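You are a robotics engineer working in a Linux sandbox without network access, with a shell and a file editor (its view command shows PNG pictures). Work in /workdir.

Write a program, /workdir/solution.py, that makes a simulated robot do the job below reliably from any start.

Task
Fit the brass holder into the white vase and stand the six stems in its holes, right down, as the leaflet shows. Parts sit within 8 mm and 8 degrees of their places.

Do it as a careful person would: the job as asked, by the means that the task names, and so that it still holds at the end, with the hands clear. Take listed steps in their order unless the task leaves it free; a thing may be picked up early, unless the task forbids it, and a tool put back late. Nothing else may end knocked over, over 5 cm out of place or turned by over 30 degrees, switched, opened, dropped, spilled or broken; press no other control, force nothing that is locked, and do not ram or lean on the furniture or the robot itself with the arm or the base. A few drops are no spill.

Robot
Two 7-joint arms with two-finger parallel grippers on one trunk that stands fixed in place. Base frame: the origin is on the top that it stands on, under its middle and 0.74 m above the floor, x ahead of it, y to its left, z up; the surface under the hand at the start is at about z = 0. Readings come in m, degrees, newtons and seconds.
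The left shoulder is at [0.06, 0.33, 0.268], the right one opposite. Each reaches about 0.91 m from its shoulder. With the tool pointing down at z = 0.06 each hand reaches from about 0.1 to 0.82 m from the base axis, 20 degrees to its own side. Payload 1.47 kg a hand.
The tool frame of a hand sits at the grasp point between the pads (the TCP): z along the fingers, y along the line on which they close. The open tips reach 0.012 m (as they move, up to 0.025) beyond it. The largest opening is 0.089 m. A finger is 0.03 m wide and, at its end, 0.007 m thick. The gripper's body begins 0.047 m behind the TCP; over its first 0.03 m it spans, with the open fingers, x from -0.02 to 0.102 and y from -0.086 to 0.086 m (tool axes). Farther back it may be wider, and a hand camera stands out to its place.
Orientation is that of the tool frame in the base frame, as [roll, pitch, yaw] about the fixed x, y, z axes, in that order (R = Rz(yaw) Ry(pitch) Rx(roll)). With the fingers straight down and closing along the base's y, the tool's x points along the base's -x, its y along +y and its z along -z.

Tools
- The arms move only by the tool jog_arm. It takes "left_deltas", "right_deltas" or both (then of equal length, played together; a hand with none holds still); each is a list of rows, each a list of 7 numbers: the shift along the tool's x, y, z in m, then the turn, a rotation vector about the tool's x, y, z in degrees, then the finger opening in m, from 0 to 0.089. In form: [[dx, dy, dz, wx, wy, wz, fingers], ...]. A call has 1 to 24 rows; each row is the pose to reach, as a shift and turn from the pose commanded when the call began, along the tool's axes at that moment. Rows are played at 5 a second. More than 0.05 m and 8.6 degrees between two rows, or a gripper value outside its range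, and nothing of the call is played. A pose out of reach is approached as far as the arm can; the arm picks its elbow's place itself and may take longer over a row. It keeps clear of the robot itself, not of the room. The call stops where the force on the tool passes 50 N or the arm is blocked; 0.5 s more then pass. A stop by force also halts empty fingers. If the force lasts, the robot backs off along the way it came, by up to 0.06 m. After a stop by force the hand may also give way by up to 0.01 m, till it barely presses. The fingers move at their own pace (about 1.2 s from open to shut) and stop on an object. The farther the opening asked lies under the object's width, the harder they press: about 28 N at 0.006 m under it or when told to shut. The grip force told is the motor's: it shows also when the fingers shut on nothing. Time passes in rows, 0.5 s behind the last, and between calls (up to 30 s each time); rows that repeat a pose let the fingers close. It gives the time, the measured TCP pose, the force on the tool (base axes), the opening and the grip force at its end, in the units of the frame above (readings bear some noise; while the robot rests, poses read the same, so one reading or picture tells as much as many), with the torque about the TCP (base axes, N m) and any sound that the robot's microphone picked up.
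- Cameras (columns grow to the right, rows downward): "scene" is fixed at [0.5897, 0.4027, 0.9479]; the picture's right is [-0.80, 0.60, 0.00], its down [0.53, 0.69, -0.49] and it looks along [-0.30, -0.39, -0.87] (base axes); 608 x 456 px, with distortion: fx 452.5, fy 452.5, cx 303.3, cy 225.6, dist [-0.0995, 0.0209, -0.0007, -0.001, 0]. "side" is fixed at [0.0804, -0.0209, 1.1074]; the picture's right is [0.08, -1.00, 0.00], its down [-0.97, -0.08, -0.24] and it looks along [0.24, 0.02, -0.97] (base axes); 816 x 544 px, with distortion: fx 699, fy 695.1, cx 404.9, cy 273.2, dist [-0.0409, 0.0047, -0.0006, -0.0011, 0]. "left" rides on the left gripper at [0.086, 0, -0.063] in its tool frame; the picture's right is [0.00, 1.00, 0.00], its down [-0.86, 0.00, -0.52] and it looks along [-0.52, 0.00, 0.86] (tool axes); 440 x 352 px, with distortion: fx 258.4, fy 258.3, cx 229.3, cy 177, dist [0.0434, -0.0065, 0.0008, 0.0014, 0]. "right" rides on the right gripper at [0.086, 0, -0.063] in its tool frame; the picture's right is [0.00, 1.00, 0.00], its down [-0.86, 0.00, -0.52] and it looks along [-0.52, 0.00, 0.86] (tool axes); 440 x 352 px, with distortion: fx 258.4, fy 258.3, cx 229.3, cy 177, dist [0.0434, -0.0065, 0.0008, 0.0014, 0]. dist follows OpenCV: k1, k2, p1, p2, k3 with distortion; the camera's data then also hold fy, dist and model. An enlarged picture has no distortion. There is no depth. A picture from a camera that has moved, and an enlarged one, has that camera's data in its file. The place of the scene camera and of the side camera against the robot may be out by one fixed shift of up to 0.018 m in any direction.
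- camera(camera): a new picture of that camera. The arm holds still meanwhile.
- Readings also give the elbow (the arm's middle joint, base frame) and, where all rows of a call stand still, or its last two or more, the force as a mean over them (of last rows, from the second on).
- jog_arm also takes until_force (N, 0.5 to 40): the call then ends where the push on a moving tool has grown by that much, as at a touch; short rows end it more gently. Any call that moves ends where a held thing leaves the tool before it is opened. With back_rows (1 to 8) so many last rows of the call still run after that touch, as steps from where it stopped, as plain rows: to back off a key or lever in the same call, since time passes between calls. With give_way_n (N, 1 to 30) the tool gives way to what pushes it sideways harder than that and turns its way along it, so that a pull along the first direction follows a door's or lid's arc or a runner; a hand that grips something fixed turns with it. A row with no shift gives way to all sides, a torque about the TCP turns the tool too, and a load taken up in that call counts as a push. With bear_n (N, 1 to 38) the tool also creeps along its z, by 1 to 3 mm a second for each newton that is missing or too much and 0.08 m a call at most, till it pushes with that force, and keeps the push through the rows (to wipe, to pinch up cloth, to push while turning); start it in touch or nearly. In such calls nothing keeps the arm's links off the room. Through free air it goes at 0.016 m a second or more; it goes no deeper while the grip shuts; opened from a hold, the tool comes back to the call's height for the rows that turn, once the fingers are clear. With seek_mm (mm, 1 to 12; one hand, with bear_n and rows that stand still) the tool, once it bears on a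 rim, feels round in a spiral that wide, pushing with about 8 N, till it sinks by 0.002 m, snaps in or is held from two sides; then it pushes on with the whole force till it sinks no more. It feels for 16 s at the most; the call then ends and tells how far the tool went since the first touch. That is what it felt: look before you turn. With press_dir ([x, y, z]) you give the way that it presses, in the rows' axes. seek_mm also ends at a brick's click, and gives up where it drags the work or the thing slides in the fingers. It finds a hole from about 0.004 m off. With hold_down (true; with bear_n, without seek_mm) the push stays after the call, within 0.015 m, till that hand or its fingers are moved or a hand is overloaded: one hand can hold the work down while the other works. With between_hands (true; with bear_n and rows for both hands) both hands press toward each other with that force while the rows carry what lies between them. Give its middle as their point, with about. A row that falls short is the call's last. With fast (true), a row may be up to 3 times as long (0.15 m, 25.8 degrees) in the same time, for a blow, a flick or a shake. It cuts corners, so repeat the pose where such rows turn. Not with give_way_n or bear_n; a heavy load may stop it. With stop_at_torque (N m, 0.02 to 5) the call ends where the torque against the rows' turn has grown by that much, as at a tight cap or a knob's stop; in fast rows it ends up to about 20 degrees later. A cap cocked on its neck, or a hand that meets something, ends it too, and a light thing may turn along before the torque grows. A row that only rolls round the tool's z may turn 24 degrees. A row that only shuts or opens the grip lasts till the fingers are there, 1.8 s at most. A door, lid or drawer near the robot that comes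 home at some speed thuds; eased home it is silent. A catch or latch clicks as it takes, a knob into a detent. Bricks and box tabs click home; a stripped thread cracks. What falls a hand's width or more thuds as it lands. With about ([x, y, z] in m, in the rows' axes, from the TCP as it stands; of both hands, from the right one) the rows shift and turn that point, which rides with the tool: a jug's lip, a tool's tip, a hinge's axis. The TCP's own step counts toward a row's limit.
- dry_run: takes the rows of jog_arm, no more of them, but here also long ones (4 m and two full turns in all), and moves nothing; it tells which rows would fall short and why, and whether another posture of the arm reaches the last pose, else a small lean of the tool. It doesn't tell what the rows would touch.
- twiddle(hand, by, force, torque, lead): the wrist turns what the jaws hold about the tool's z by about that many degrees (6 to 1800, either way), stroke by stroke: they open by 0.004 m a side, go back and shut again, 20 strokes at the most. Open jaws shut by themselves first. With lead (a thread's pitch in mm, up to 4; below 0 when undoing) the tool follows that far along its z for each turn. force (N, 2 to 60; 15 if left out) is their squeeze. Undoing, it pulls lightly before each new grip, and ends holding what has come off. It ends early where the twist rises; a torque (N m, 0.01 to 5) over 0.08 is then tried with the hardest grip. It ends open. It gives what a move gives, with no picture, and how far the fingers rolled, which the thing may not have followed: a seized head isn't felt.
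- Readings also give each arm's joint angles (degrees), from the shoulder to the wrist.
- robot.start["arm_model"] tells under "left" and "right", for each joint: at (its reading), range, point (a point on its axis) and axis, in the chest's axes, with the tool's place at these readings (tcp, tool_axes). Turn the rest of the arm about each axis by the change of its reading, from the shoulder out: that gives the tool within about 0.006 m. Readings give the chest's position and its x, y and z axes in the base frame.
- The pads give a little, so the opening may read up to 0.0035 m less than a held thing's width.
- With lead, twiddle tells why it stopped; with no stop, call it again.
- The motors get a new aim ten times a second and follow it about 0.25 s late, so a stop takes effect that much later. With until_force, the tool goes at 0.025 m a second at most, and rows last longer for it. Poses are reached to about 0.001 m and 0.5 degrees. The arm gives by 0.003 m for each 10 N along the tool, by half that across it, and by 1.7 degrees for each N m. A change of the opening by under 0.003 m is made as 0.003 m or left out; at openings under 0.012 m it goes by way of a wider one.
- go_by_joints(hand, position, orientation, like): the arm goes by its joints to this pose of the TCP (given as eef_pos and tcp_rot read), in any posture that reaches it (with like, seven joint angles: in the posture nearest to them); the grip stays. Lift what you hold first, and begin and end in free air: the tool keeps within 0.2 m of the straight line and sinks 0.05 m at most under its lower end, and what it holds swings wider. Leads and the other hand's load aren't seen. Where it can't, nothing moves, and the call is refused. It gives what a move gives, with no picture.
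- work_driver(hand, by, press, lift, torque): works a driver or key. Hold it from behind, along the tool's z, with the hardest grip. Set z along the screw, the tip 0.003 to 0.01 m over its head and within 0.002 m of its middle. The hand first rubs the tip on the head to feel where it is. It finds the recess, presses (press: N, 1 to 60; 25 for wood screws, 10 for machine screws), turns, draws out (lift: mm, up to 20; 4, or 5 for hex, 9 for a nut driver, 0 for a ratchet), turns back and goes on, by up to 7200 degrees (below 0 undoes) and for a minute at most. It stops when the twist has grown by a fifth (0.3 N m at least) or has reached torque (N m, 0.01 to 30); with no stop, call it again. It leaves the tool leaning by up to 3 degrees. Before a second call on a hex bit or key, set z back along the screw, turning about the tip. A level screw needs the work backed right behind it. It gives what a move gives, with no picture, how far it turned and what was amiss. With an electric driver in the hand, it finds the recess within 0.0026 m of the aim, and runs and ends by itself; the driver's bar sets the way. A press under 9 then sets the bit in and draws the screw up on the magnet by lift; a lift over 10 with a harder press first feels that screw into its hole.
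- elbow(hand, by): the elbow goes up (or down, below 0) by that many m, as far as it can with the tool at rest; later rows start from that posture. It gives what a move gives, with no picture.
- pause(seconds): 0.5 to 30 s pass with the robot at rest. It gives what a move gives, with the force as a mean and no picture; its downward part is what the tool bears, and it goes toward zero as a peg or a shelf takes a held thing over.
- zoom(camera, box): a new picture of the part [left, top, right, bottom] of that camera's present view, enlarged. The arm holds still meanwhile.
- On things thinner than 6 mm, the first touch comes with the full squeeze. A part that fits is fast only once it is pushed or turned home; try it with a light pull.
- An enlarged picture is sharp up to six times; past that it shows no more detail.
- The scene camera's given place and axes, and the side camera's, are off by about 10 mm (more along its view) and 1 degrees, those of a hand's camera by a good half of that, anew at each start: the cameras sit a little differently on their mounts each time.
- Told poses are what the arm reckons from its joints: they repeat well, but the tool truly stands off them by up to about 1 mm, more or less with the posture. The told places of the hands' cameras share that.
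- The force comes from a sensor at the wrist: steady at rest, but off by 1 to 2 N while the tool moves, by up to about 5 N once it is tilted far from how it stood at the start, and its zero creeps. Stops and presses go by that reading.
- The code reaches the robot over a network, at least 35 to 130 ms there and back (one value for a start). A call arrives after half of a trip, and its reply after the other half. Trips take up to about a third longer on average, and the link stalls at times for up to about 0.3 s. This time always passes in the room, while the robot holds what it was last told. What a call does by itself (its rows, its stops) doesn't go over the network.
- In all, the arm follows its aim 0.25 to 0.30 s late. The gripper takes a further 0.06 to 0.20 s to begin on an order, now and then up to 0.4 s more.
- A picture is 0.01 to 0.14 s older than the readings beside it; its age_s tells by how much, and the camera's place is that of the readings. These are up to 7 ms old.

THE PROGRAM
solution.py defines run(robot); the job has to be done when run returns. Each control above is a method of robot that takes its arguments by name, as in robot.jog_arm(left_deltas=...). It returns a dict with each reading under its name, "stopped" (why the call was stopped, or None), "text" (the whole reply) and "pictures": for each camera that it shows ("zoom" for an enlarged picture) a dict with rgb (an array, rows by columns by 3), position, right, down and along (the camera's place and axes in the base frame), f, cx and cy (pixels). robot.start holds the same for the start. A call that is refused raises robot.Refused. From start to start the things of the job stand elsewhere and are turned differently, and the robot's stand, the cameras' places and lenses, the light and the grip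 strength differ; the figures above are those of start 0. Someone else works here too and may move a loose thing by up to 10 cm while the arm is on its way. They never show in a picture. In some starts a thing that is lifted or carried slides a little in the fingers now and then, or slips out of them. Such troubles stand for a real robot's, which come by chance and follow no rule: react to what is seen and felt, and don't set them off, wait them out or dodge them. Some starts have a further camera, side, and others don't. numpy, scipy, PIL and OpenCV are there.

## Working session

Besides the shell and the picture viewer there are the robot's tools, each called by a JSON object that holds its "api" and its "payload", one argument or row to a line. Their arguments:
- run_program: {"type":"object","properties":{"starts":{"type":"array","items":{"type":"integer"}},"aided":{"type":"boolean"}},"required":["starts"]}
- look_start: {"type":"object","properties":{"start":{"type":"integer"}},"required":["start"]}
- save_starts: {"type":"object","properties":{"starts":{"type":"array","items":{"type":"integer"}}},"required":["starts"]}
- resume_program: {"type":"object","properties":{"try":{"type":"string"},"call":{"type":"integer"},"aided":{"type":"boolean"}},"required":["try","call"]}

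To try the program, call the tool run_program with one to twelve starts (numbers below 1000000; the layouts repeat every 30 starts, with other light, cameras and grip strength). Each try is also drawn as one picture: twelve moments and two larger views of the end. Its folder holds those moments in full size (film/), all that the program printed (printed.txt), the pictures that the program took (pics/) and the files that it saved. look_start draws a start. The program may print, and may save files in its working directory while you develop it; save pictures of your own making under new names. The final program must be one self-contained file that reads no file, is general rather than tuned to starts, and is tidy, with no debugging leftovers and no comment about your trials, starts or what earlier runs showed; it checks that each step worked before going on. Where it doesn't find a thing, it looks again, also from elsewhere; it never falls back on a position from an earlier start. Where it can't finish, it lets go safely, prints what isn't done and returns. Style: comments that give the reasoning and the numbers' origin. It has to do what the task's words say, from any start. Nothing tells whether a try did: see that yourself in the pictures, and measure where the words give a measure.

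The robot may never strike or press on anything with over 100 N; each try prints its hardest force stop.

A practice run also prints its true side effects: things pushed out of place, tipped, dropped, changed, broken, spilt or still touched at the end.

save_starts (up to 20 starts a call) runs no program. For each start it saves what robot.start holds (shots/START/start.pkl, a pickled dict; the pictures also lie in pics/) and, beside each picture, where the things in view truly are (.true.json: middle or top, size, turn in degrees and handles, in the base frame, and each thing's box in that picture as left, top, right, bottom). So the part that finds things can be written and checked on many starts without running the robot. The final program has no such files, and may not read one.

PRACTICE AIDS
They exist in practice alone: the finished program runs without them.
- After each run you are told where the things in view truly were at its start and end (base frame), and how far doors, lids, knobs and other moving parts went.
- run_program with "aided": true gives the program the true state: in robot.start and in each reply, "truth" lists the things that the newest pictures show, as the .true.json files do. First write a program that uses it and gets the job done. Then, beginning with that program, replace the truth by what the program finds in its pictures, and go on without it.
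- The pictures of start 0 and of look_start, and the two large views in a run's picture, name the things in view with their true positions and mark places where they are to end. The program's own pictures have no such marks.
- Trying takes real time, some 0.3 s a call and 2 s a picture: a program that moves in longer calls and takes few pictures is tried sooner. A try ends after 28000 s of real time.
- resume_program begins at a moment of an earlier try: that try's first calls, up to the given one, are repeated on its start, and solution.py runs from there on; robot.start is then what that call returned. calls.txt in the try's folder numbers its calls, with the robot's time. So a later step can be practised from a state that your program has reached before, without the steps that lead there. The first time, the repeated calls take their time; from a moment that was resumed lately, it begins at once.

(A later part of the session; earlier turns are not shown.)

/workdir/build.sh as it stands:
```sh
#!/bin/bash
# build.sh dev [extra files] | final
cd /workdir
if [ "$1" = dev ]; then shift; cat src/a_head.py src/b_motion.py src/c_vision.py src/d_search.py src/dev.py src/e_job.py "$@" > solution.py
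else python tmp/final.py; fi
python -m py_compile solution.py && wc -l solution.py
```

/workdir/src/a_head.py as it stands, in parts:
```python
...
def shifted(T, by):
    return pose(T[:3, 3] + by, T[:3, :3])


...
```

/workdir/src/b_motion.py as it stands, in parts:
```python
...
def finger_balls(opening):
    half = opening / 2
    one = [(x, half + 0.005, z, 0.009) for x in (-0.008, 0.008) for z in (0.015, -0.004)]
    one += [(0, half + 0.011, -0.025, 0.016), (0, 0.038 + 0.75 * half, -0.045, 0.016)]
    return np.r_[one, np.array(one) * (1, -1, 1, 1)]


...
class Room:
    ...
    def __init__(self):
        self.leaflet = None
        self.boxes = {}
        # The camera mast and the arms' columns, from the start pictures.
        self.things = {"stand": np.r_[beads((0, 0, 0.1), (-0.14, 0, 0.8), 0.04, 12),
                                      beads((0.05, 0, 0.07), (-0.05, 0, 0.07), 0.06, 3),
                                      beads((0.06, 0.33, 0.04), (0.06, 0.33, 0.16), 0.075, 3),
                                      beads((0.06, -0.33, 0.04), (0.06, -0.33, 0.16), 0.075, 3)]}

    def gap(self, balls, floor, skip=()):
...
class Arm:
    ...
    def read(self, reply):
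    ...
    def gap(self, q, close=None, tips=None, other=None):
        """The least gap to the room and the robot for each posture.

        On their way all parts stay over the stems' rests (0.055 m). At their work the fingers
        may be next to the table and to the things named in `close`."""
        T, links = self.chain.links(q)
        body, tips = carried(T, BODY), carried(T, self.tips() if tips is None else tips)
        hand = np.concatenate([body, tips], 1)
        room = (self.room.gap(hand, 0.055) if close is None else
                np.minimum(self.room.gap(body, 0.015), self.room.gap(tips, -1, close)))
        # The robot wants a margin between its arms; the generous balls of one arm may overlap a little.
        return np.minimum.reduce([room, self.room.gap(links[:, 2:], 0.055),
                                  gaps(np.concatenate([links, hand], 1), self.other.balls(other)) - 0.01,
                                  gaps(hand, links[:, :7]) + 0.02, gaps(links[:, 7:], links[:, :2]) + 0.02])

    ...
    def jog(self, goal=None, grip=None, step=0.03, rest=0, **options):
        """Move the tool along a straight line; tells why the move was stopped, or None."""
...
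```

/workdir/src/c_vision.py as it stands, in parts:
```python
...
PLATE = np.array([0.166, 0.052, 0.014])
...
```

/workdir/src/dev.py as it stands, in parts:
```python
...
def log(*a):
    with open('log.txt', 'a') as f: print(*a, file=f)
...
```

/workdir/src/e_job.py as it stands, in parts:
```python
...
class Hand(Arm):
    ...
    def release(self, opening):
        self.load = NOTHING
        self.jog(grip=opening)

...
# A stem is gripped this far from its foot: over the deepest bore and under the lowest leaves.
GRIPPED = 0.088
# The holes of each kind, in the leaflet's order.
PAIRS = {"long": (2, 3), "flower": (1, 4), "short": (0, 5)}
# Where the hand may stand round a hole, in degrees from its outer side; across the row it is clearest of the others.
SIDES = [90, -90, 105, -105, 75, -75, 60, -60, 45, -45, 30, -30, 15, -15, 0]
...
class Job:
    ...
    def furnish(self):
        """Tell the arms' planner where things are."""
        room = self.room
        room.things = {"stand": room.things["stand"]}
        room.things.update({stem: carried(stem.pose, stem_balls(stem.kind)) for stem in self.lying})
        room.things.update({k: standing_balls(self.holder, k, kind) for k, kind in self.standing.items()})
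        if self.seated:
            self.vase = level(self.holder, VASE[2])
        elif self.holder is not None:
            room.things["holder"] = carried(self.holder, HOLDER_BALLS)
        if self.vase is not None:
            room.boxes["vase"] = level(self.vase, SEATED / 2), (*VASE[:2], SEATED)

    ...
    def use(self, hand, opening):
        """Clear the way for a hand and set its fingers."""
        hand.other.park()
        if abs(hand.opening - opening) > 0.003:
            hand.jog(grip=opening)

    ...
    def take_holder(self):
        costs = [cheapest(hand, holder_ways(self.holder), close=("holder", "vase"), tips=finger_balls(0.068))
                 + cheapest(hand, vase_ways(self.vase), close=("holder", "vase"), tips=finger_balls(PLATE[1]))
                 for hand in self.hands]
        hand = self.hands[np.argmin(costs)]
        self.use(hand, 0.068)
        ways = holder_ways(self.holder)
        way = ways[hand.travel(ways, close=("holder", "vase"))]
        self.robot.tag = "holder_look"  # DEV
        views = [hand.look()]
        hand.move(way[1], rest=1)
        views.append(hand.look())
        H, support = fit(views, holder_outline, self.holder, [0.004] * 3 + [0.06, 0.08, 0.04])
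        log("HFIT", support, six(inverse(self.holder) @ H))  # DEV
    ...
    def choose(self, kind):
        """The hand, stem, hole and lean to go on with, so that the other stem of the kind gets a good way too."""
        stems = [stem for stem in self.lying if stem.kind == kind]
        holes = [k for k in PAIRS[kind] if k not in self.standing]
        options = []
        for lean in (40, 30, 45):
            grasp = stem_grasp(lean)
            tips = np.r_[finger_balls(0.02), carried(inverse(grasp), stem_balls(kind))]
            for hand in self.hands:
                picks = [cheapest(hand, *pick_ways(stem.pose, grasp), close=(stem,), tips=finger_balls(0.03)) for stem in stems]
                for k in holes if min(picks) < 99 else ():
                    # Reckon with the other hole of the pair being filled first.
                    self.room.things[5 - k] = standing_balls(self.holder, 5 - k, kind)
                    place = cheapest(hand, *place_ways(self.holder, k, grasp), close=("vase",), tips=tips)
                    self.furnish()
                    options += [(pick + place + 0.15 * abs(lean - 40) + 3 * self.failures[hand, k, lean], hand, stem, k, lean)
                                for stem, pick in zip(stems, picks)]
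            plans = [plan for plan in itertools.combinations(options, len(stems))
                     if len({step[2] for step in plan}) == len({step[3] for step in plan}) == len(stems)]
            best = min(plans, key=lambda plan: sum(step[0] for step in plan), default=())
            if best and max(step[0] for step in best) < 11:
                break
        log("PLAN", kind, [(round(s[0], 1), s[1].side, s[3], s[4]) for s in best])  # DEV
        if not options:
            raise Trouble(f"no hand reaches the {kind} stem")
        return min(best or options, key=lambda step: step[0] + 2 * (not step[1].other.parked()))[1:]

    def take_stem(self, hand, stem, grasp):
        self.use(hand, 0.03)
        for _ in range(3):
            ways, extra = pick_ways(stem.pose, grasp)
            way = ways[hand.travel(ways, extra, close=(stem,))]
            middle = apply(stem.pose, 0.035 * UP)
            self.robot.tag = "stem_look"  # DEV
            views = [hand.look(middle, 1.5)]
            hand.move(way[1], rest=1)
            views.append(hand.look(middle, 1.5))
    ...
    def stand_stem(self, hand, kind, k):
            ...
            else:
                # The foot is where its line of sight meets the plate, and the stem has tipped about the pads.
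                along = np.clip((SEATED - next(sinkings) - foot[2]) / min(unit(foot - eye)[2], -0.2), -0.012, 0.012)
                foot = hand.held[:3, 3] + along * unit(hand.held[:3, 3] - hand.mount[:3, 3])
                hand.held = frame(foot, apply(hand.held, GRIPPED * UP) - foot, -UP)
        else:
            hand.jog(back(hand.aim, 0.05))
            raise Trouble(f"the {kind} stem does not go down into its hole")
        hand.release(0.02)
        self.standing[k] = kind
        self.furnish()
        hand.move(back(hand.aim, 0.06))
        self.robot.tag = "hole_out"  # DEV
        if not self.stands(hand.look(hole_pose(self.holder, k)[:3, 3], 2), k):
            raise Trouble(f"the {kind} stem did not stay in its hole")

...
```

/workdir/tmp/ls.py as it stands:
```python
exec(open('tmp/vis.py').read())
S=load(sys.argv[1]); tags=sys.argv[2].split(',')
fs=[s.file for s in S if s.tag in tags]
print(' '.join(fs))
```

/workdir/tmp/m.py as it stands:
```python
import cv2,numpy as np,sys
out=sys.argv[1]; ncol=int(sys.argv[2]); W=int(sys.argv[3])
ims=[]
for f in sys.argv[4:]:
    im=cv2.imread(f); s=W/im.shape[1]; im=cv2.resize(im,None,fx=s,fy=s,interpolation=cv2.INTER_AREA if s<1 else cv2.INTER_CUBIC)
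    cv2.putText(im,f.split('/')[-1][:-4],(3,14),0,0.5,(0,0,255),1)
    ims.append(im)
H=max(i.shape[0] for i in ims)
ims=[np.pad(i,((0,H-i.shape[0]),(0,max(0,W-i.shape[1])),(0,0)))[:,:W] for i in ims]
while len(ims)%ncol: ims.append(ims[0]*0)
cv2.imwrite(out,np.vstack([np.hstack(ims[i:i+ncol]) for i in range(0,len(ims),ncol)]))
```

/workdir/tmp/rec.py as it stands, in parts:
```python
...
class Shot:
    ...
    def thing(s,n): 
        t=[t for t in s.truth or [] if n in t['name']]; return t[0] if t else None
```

View /workdir/tmp/o.png

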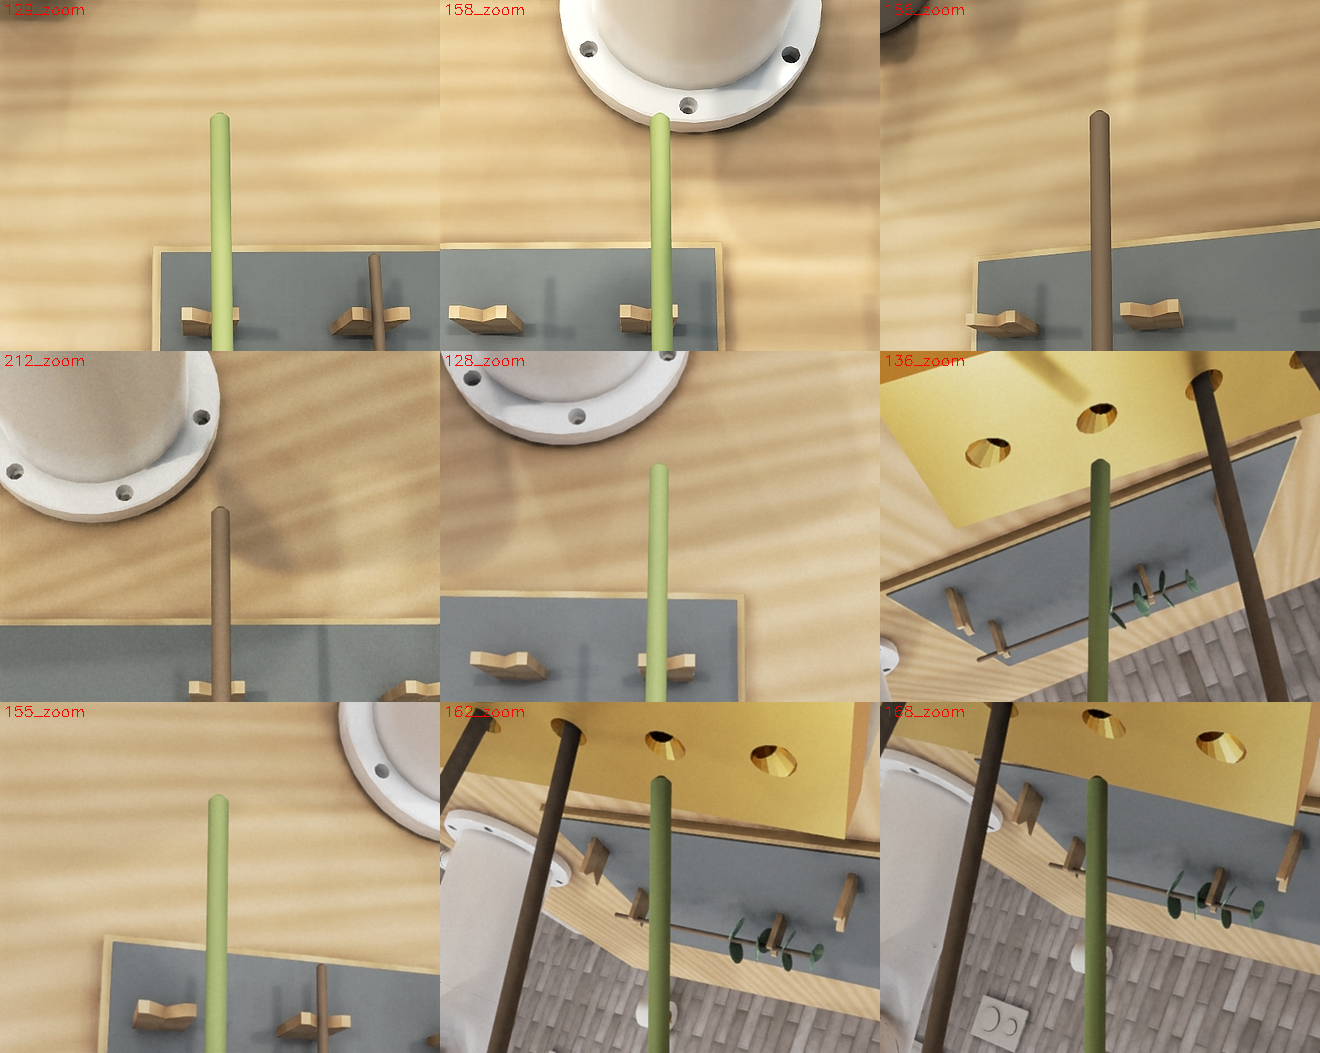

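```bash
cd /workdir && python - <<'E'
import glob,re,numpy as np
def nums(l): return [float(x) for x in re.findall(r'-?\d+\.?\d*(?:e-?\d+)?',l)]
R=[]
for r in sorted(glob.glob('runs/01[456]_*')):
    f=[];first=True
    for l in open(r+'/log.txt'):
        if l.startswith('STEM'): f=[];first=True;kind=l.split()[1]
        if l.startswith('FOOT'): f.append(nums(l)[0]*1000)
        if l.startswith('DEPTH') and first:
            first=False; R.append((sum(f),nums(l)[-1],kind,r[-3:]))
R=[r for r in R if r[3] not in('107',) or abs(r[1])<5]
print(' '.join(f"{a:.1f}/{b:.1f}{k[0]}" for a,b,k,r in sorted(R) if abs(a)>1))
A=np.array([r[:2] for r in R if abs(r[1])<5]); print(np.polyfit(A[:,0],A[:,1],1),len(A))
E
```

```text
-10.2/34.0f -6.7/38.3s -6.5/35.8s -4.5/34.4l -3.7/-0.7f -3.0/-3.5l -3.0/-1.2f -3.0/37.0f -2.7/0.3s -2.7/40.9s -2.0/-2.6l -2.0/-1.6f -1.5/-1.5f -1.2/-3.2s -1.2/-1.6l -1.2/-1.3f -1.2/-1.2f -1.2/-1.1s -1.2/-0.9s -1.2/-0.5s -1.2/1.3f 1.1/-0.6s 1.1/0.9f 1.3/-1.2s 1.3/-1.2s 1.3/-0.4s 1.3/0.2s 1.3/0.8f 1.5/-2.0s 1.5/-0.7s 1.5/1.0f 1.8/-1.6l
[ 0.23997695 -0.58540287] 97
```

```bash
cd /workdir && cat > src/hook_drop.py <<'E'


# practice only: let a stem fall, to try the recovery
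_see_foot = Job.see_foot
_state = dict(n=0)
def _dropping(self, hand, view):
    rng = np.random.default_rng(int(abs(self.robot.start["left_eef_pos"][0]) * 1e4))
    at = rng.choice(6, 2, replace=False)
    if self.robot.tag == "stem_held":
        _state["n"] += 1
        if _state["n"] - 1 in at:
            log("DROP", _state["n"])
            hand.jog(shifted(hand.aim, (0, rng.uniform(-0.03, 0.03), rng.uniform(-0.06, 0))))
            hand.jog(grip=0.02); hand.jog(grip=0.0)
    return _see_foot(self, hand, view)
Job.see_foot = _dropping
E
./build.sh dev src/hook_drop.py
```

```text
1416 solution.py
```

{"api": "run_program", "payload": {
  "starts": [112,113,114,115],
  "aided": true
}}

```text
start 112: the program ran to its end; ended at 427 s after 287 calls; force stops 0; side effects: none; picture: runs/017_start112/film.png
truly, at the start (base frame, m): white vase middle [0.329, -0.124, 0.043], turned 131.0 degrees; brass stem holder middle [0.301, -0.51, 0.032], turned 124.0 degrees; yellow drumstick flower middle [0.306, 0.353, 0.036], turned -103.0 degrees; long eucalyptus sprig middle [0.322, 0.283, 0.036], turned -103.0 degrees; short eucalyptus sprig middle [0.273, 0.212, 0.036], turned -103.0 degrees; yellow drumstick flower middle [0.258, 0.149, 0.036], turned -103.0 degrees; long eucalyptus sprig middle [0.345, -0.304, 0.036], turned -101.0 degrees; short eucalyptus sprig middle [0.297, -0.381, 0.036], turned -101.0 degrees; vase parts board middle [0.315, 0.248, 0.02], turned -103.0 degrees; vase leaflet middle [0.638, -0.107, 0.133], turned -91.0 degrees; vase fittings board middle [0.326, -0.402, 0.02], turned -101.0 degrees
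truly, at the end (base frame, m): white vase middle [0.327, -0.124, 0.043], turned 131.0 degrees; brass stem holder middle [0.327, -0.124, 0.076], turned 131.0 degrees; yellow drumstick flower middle [0.286, -0.078, 0.156], turned 118.0 degrees; long eucalyptus sprig middle [0.312, -0.1, 0.193], turned -119.0 degrees; short eucalyptus sprig middle [0.265, -0.05, 0.147], turned 168.0 degrees; yellow drumstick flower middle [0.367, -0.17, 0.156], turned 119.0 degrees; long eucalyptus sprig middle [0.342, -0.147, 0.193], turned 155.0 degrees; short eucalyptus sprig middle [0.389, -0.197, 0.147], turned 156.0 degrees; vase fittings board middle [0.326, -0.402, 0.02], turned -101.0 degrees
Trouble: what the left hand held has slipped out.
Trouble: what the left hand held has slipped out.
The holder is in the vase and the six stems stand in it.

start 113: the program ran to its end; ended at 392 s after 280 calls; force stops 0; side effects: none; picture: runs/017_start113/film.png
truly, at the start (base frame, m): white vase middle [0.401, -0.144, 0.043], turned -9.0 degrees; brass stem holder middle [0.328, -0.561, 0.032], turned 20.0 degrees; yellow drumstick flower middle [0.289, 0.282, 0.036], turned -85.0 degrees; long eucalyptus sprig middle [0.327, 0.22, 0.036], turned -85.0 degrees; short eucalyptus sprig middle [0.301, 0.137, 0.036], turned -85.0 degrees; yellow drumstick flower middle [0.306, 0.072, 0.036], turned -85.0 degrees; long eucalyptus sprig middle [0.356, -0.33, 0.036], turned -89.0 degrees; short eucalyptus sprig middle [0.326, -0.415, 0.036], turned -89.0 degrees; vase parts board middle [0.33, 0.185, 0.02], turned -85.0 degrees; vase leaflet middle [0.646, -0.057, 0.133], turned -92.0 degrees; vase fittings board middle [0.359, -0.43, 0.02], turned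 -89.0 degrees
truly, at the end (base frame, m): white vase middle [0.402, -0.143, 0.043], turned -9.0 degrees; brass stem holder middle [0.402, -0.143, 0.076], turned -9.0 degrees; yellow drumstick flower middle [0.462, -0.151, 0.156], turned 159.0 degrees; long eucalyptus sprig middle [0.43, -0.144, 0.193], turned 93.0 degrees; short eucalyptus sprig middle [0.497, -0.157, 0.147], turned -10.0 degrees; yellow drumstick flower middle [0.342, -0.132, 0.156], turned 170.0 degrees; long eucalyptus sprig middle [0.375, -0.137, 0.193], turned 129.0 degrees; short eucalyptus sprig middle [0.307, -0.128, 0.147], turned 173.0 degrees; vase fittings board middle [0.359, -0.43, 0.02], turned -89.0 degrees
Trouble: what the right hand held has slipped out.
Trouble: what the left hand held has slipped out.
The holder is in the vase and the six stems stand in it.

start 114: the program ran to its end; ended at 270 s after 146 calls; force stops 0; side effects: none; picture: runs/017_start114/film.png
truly, at the start (base frame, m): white vase middle [0.432, -0.155, 0.043], turned -178.0 degrees; brass stem holder middle [0.384, -0.534, 0.032], turned 171.0 degrees; yellow drumstick flower middle [0.337, 0.295, 0.036], turned -96.0 degrees; long eucalyptus sprig middle [0.361, 0.227, 0.036], turned -96.0 degrees; short eucalyptus sprig middle [0.32, 0.151, 0.036], turned -96.0 degrees; yellow drumstick flower middle [0.314, 0.086, 0.036], turned -96.0 degrees; long eucalyptus sprig middle [0.34, -0.379, 0.036], turned -93.0 degrees; short eucalyptus sprig middle [0.303, -0.462, 0.036], turned -93.0 degrees; vase parts board middle [0.358, 0.192, 0.02], turned -96.0 degrees; vase leaflet middle [0.646, -0.145, 0.133], turned -91.0 degrees; vase fittings board middle [0.335, -0.478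, 0.02], turned -93.0 degrees
truly, at the end (base frame, m): white vase middle [0.432, -0.155, 0.043], turned -178.0 degrees; brass stem holder middle [0.321, -0.525, 0.032], turned 171.0 degrees; yellow drumstick flower middle [0.337, 0.295, 0.036], turned -96.0 degrees; long eucalyptus sprig middle [0.361, 0.227, 0.036], turned -96.0 degrees; short eucalyptus sprig middle [0.32, 0.151, 0.036], turned -96.0 degrees; yellow drumstick flower middle [0.314, 0.086, 0.036], turned -96.0 degrees; long eucalyptus sprig middle [0.34, -0.379, 0.036], turned -93.0 degrees; short eucalyptus sprig middle [0.303, -0.462, 0.036], turned -93.0 degrees; vase fittings board middle [0.335, -0.478, 0.02], turned -93.0 degrees
Trouble: the holder is not between the fingers.
Trouble: the right arm has no free way.
Trouble: the right arm has no free way.
Trouble: the right arm has no free way.
Trouble: the right arm has no free way.
Trouble: the right arm has no free way.
Trouble: the right arm has no free way.
Trouble: the right arm has no free way.
Not done: the holder is not in the vase; hole 3 has no long stem; hole 4 has no long stem; hole 2 has no flower stem; hole 5 has no flower stem; hole 1 has no short stem; hole 6 has no short stem.

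start 115: the program ran to its end; ended at 374 s after 261 calls; force stops 0; side effects: none; picture: runs/017_start115/film.png
truly, at the start (base frame, m): white vase middle [0.306, -0.096, 0.043], turned -55.0 degrees; brass stem holder middle [0.279, -0.482, 0.032], turned -176.0 degrees; yellow drumstick flower middle [0.255, 0.387, 0.036], turned -81.0 degrees; long eucalyptus sprig middle [0.297, 0.328, 0.036], turned -81.0 degrees; short eucalyptus sprig middle [0.278, 0.244, 0.036], turned -81.0 degrees; yellow drumstick flower middle [0.289, 0.18, 0.036], turned -81.0 degrees; long eucalyptus sprig middle [0.287, -0.247, 0.036], turned -87.0 degrees; short eucalyptus sprig middle [0.259, -0.334, 0.036], turned -87.0 degrees; vase leaflet middle [0.597, -0.028, 0.133], turned -90.0 degrees; vase parts board middle [0.303, 0.294, 0.02], turned -81.0 degrees; vase fittings board middle [0.293, -0.347, 0.02], turned -87.0 degrees
truly, at the end (base frame, m): white vase middle [0.306, -0.096, 0.043], turned -55.0 degrees; brass stem holder middle [0.306, -0.096, 0.076], turned -55.0 degrees; yellow drumstick flower middle [0.339, -0.148, 0.156], turned -16.0 degrees; long eucalyptus sprig middle [0.288, -0.075, 0.193], turned 119.0 degrees; short eucalyptus sprig middle [0.251, -0.018, 0.147], turned 171.0 degrees; yellow drumstick flower middle [0.271, -0.046, 0.156], turned 109.0 degrees; long eucalyptus sprig middle [0.323, -0.118, 0.193], turned 142.0 degrees; short eucalyptus sprig middle [0.359, -0.176, 0.147], turned 155.0 degrees; vase fittings board middle [0.293, -0.347, 0.02], turned -87.0 degrees
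Trouble: what the left hand held has slipped out.
Trouble: what the left hand held has slipped out.
The holder is in the vase and the six stems stand in it.
```

```bash
cd /workdir && python tmp/sum.py '017_*' | head -4; grep -h "^STEM\|^DROP" runs/017_start11{2,3,5}/log.txt | grep -A2 DROP | cut -c1-100; python tmp/m.py tmp/o.png 3 520 $(python tmp/ls.py 017_start114 survey | cut -d' ' -f5,10) $(python tmp/ls.py 017_start114 holder_last) $(python tmp/ls.py 017_start112 survey | cut -d' ' -f7,12)  $(python tmp/ls.py 017_start113 survey | cut -d' ' -f9)
```

```text
017_start112 surveys 4 | TROUBLE what the left hand held has slipped out ; TROUBLE what the left hand held has slipped out
017_start113 surveys 3 | TROUBLE what the right hand held has slipped out ; TROUBLE what the left hand held has slipped out
017_start114 surveys 8 | TROUBLE the holder is not between the fingers ; TROUBLE the right arm has no free way ; TROUBLE the right arm has no free way ; TROUBLE the right arm has no free way ; TROUBLE the right arm has no free way ; TROUBLE the right arm has no free way ; TROUBLE the right arm has no free way ; TROUBLE the right arm has no free way
017_start115 surveys 3 | HELD 0.98 [ 1.6  0.  -3.1  0.  -0.5 -0. ] ; HELD 0.99 [ 0.3 -0.  -4.   0.   0.2  0. ] ; TROUBLE what the left hand held has slipped out ; TROUBLE what the left hand held has slipped out
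DROP 2
STEM long [0.19] [-25.9  -5.7   3.3  -0.9   5.4  -0. ] z 0.0101 pitch 5.36 [0.1819 0.3386 0.0101] [ 
STEM long [0.2] [ 0.9 -0.1 -1.2  0.1 -0.5  0. ] z 0.0109 pitch 4.83 [0.1806 0.3389 0.0109] [ 0.9743 
DROP 3
STEM long [0.19] [-26.2   0.2   2.8   0.3   5.9  -0. ] z 0.0098 pitch 5.92 [0.1673 0.335  0.0098] [ 
STEM long [0.19] [-2.7 -0.6 -2.  -0.1 -0.  -0. ] z 0.0069 pitch 5.9 [0.1659 0.336  0.0069] [ 0.9522 
--
DROP 1
STEM long [0.18] [-1.3  3.2 -1.   0.5 -0.  -0. ] z 0.0347 pitch -0.01 [ 0.2201 -0.3342  0.0347] [ 0.
STEM long [0.19] [ 1.1 -1.4  1.3  0.1 -0.6 -0. ] z 0.0371 pitch -0.62 [0.1909 0.2085 0.0371] [ 0.996
DROP 3
STEM long [0.2] [ 7.1  3.2  0.5  0.7 -2.3  0. ] z 0.0431 pitch -2.29 [0.1892 0.1999 0.0431] [ 0.9924
STEM flower [0.24] [ 0.5  0.2  2.   0.9 -0.5 -0. ] z 0.0365 pitch -0.46 [0.1857 0.2733 0.0365] [ 0.9
--
DROP 3
STEM flower [0.25] [-9.1 -4.4  0.6 -1.8  3.5  0. ] z 0.0269 pitch 3.53 [0.152  0.3861 0.0269] [0.995
STEM flower [0.25] [-0.1 -1.3  1.7 -1.  -0.2 -0. ] z 0.0359 pitch -0.18 [0.1876 0.1632 0.0359] [ 0.9
--
DROP 6
STEM short [0.21] [ 0.2  2.3  0.3  1.1 -0.4 -0. ] z 0.0362 pitch -0.39 [ 0.1566 -0.3404  0.0362] [ 0
STEM short [0.2] [-25.2   3.6   1.6   1.    9.1   0. ] z 0.0108 pitch 9.02 [0.1764 0.2667 0.0108] [ 
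```

View /workdir/tmp/o.png

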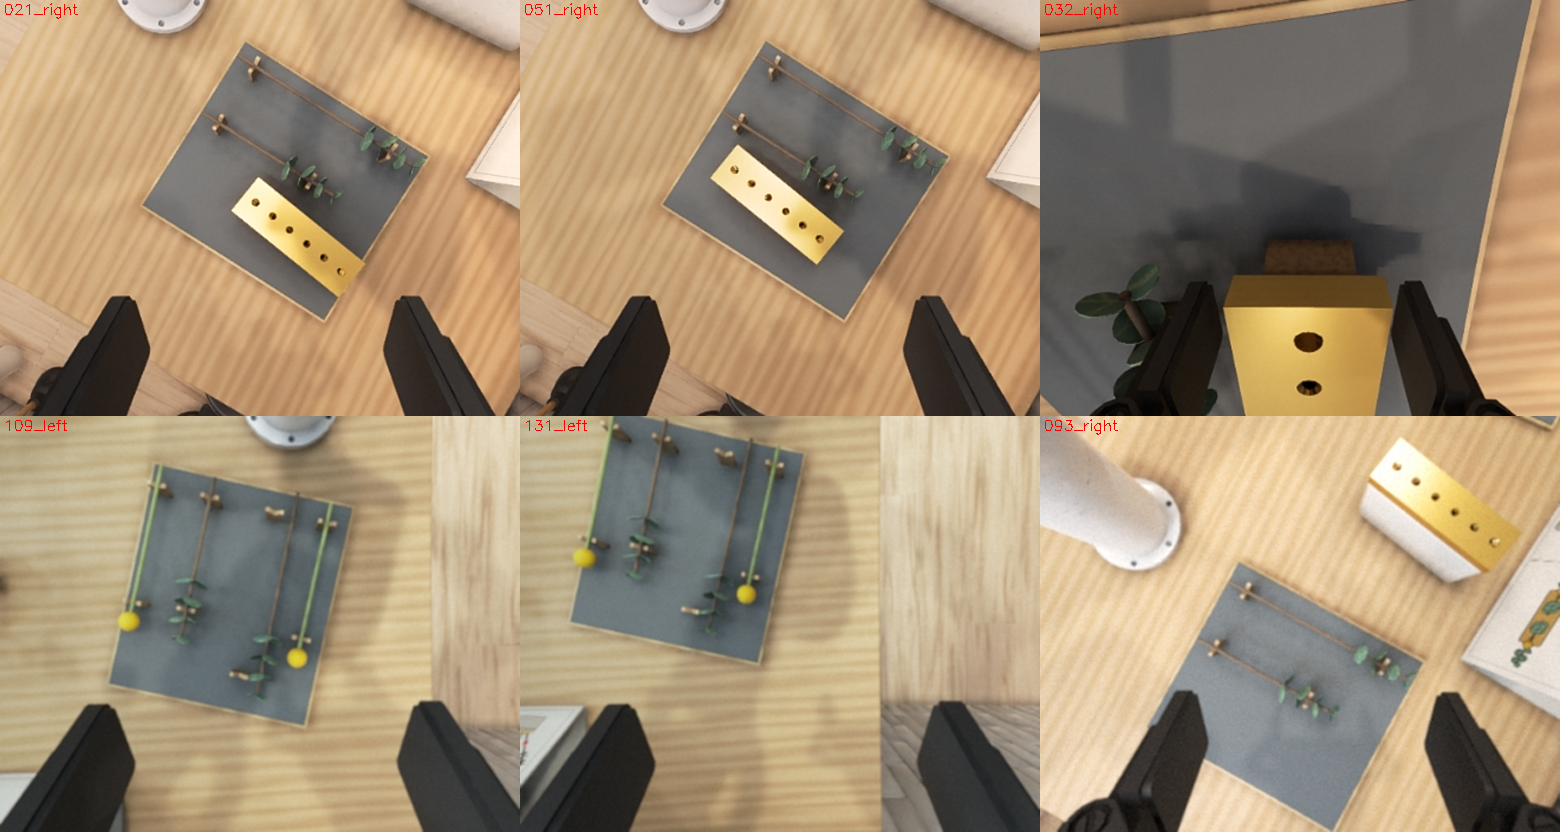

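```bash
cd /workdir && python - <<'E'
def edit(p,pairs):
    s=open(p).read()
    for a,b in pairs:
        assert a in s,a
        s=s.replace(a,b)
    open(p,'w').write(s)
edit('src/b_motion.py',[
('''        On their way all parts stay over the stems' rests (0.055 m). At their work the fingers
        may be next to the table and to the things named in `close`."""''','''        On their way all parts stay over the stems' rests (0.055 m). At their work the fingers may be next to
        the table and to the things named in `close`, and where nothing else goes they may brush a light thing."""'''),
('''        room = (self.room.gap(hand, 0.055) if close is None else
                np.minimum(self.room.gap(body, 0.015), self.room.gap(tips, -1, close)))
''','''        room = self.room.gap(hand, 0.055) if close is None else np.minimum.reduce([
            self.room.gap(body, 0.015), self.room.gap(tips, -1, (*close, *self.room.light)),
            np.maximum(0.004, self.room.gap(tips, -1, close))])
'''),
('''        self.boxes = {}
''','''        self.boxes, self.light = {}, []
''')])
edit('src/e_job.py',[
('''        room.things.update({k: standing''','''        room.light = self.lying
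        room.things.update({k: standing'''),
('finger_balls(0.068)','finger_balls(PLATE[1] + 0.01)'),('self.use(hand, 0.068)','self.use(hand, PLATE[1] + 0.01)'),
('tips=finger_balls(0.03)','tips=finger_balls(AJAR)'),('self.use(hand, 0.03)','self.use(hand, AJAR)'),
('finger_balls(0.02), carried','finger_balls(AJAR), carried'),('hand.release(0.02)','hand.release(AJAR)'),
('''GRIPPED = 0.088
''','''GRIPPED = 0.088
# The opening for a stalk: 0.007 m to spare on each side, and narrow enough to pass between its neighbours.
AJAR = 0.018
''')])
E
./build.sh dev
```

```text
1404 solution.py
```

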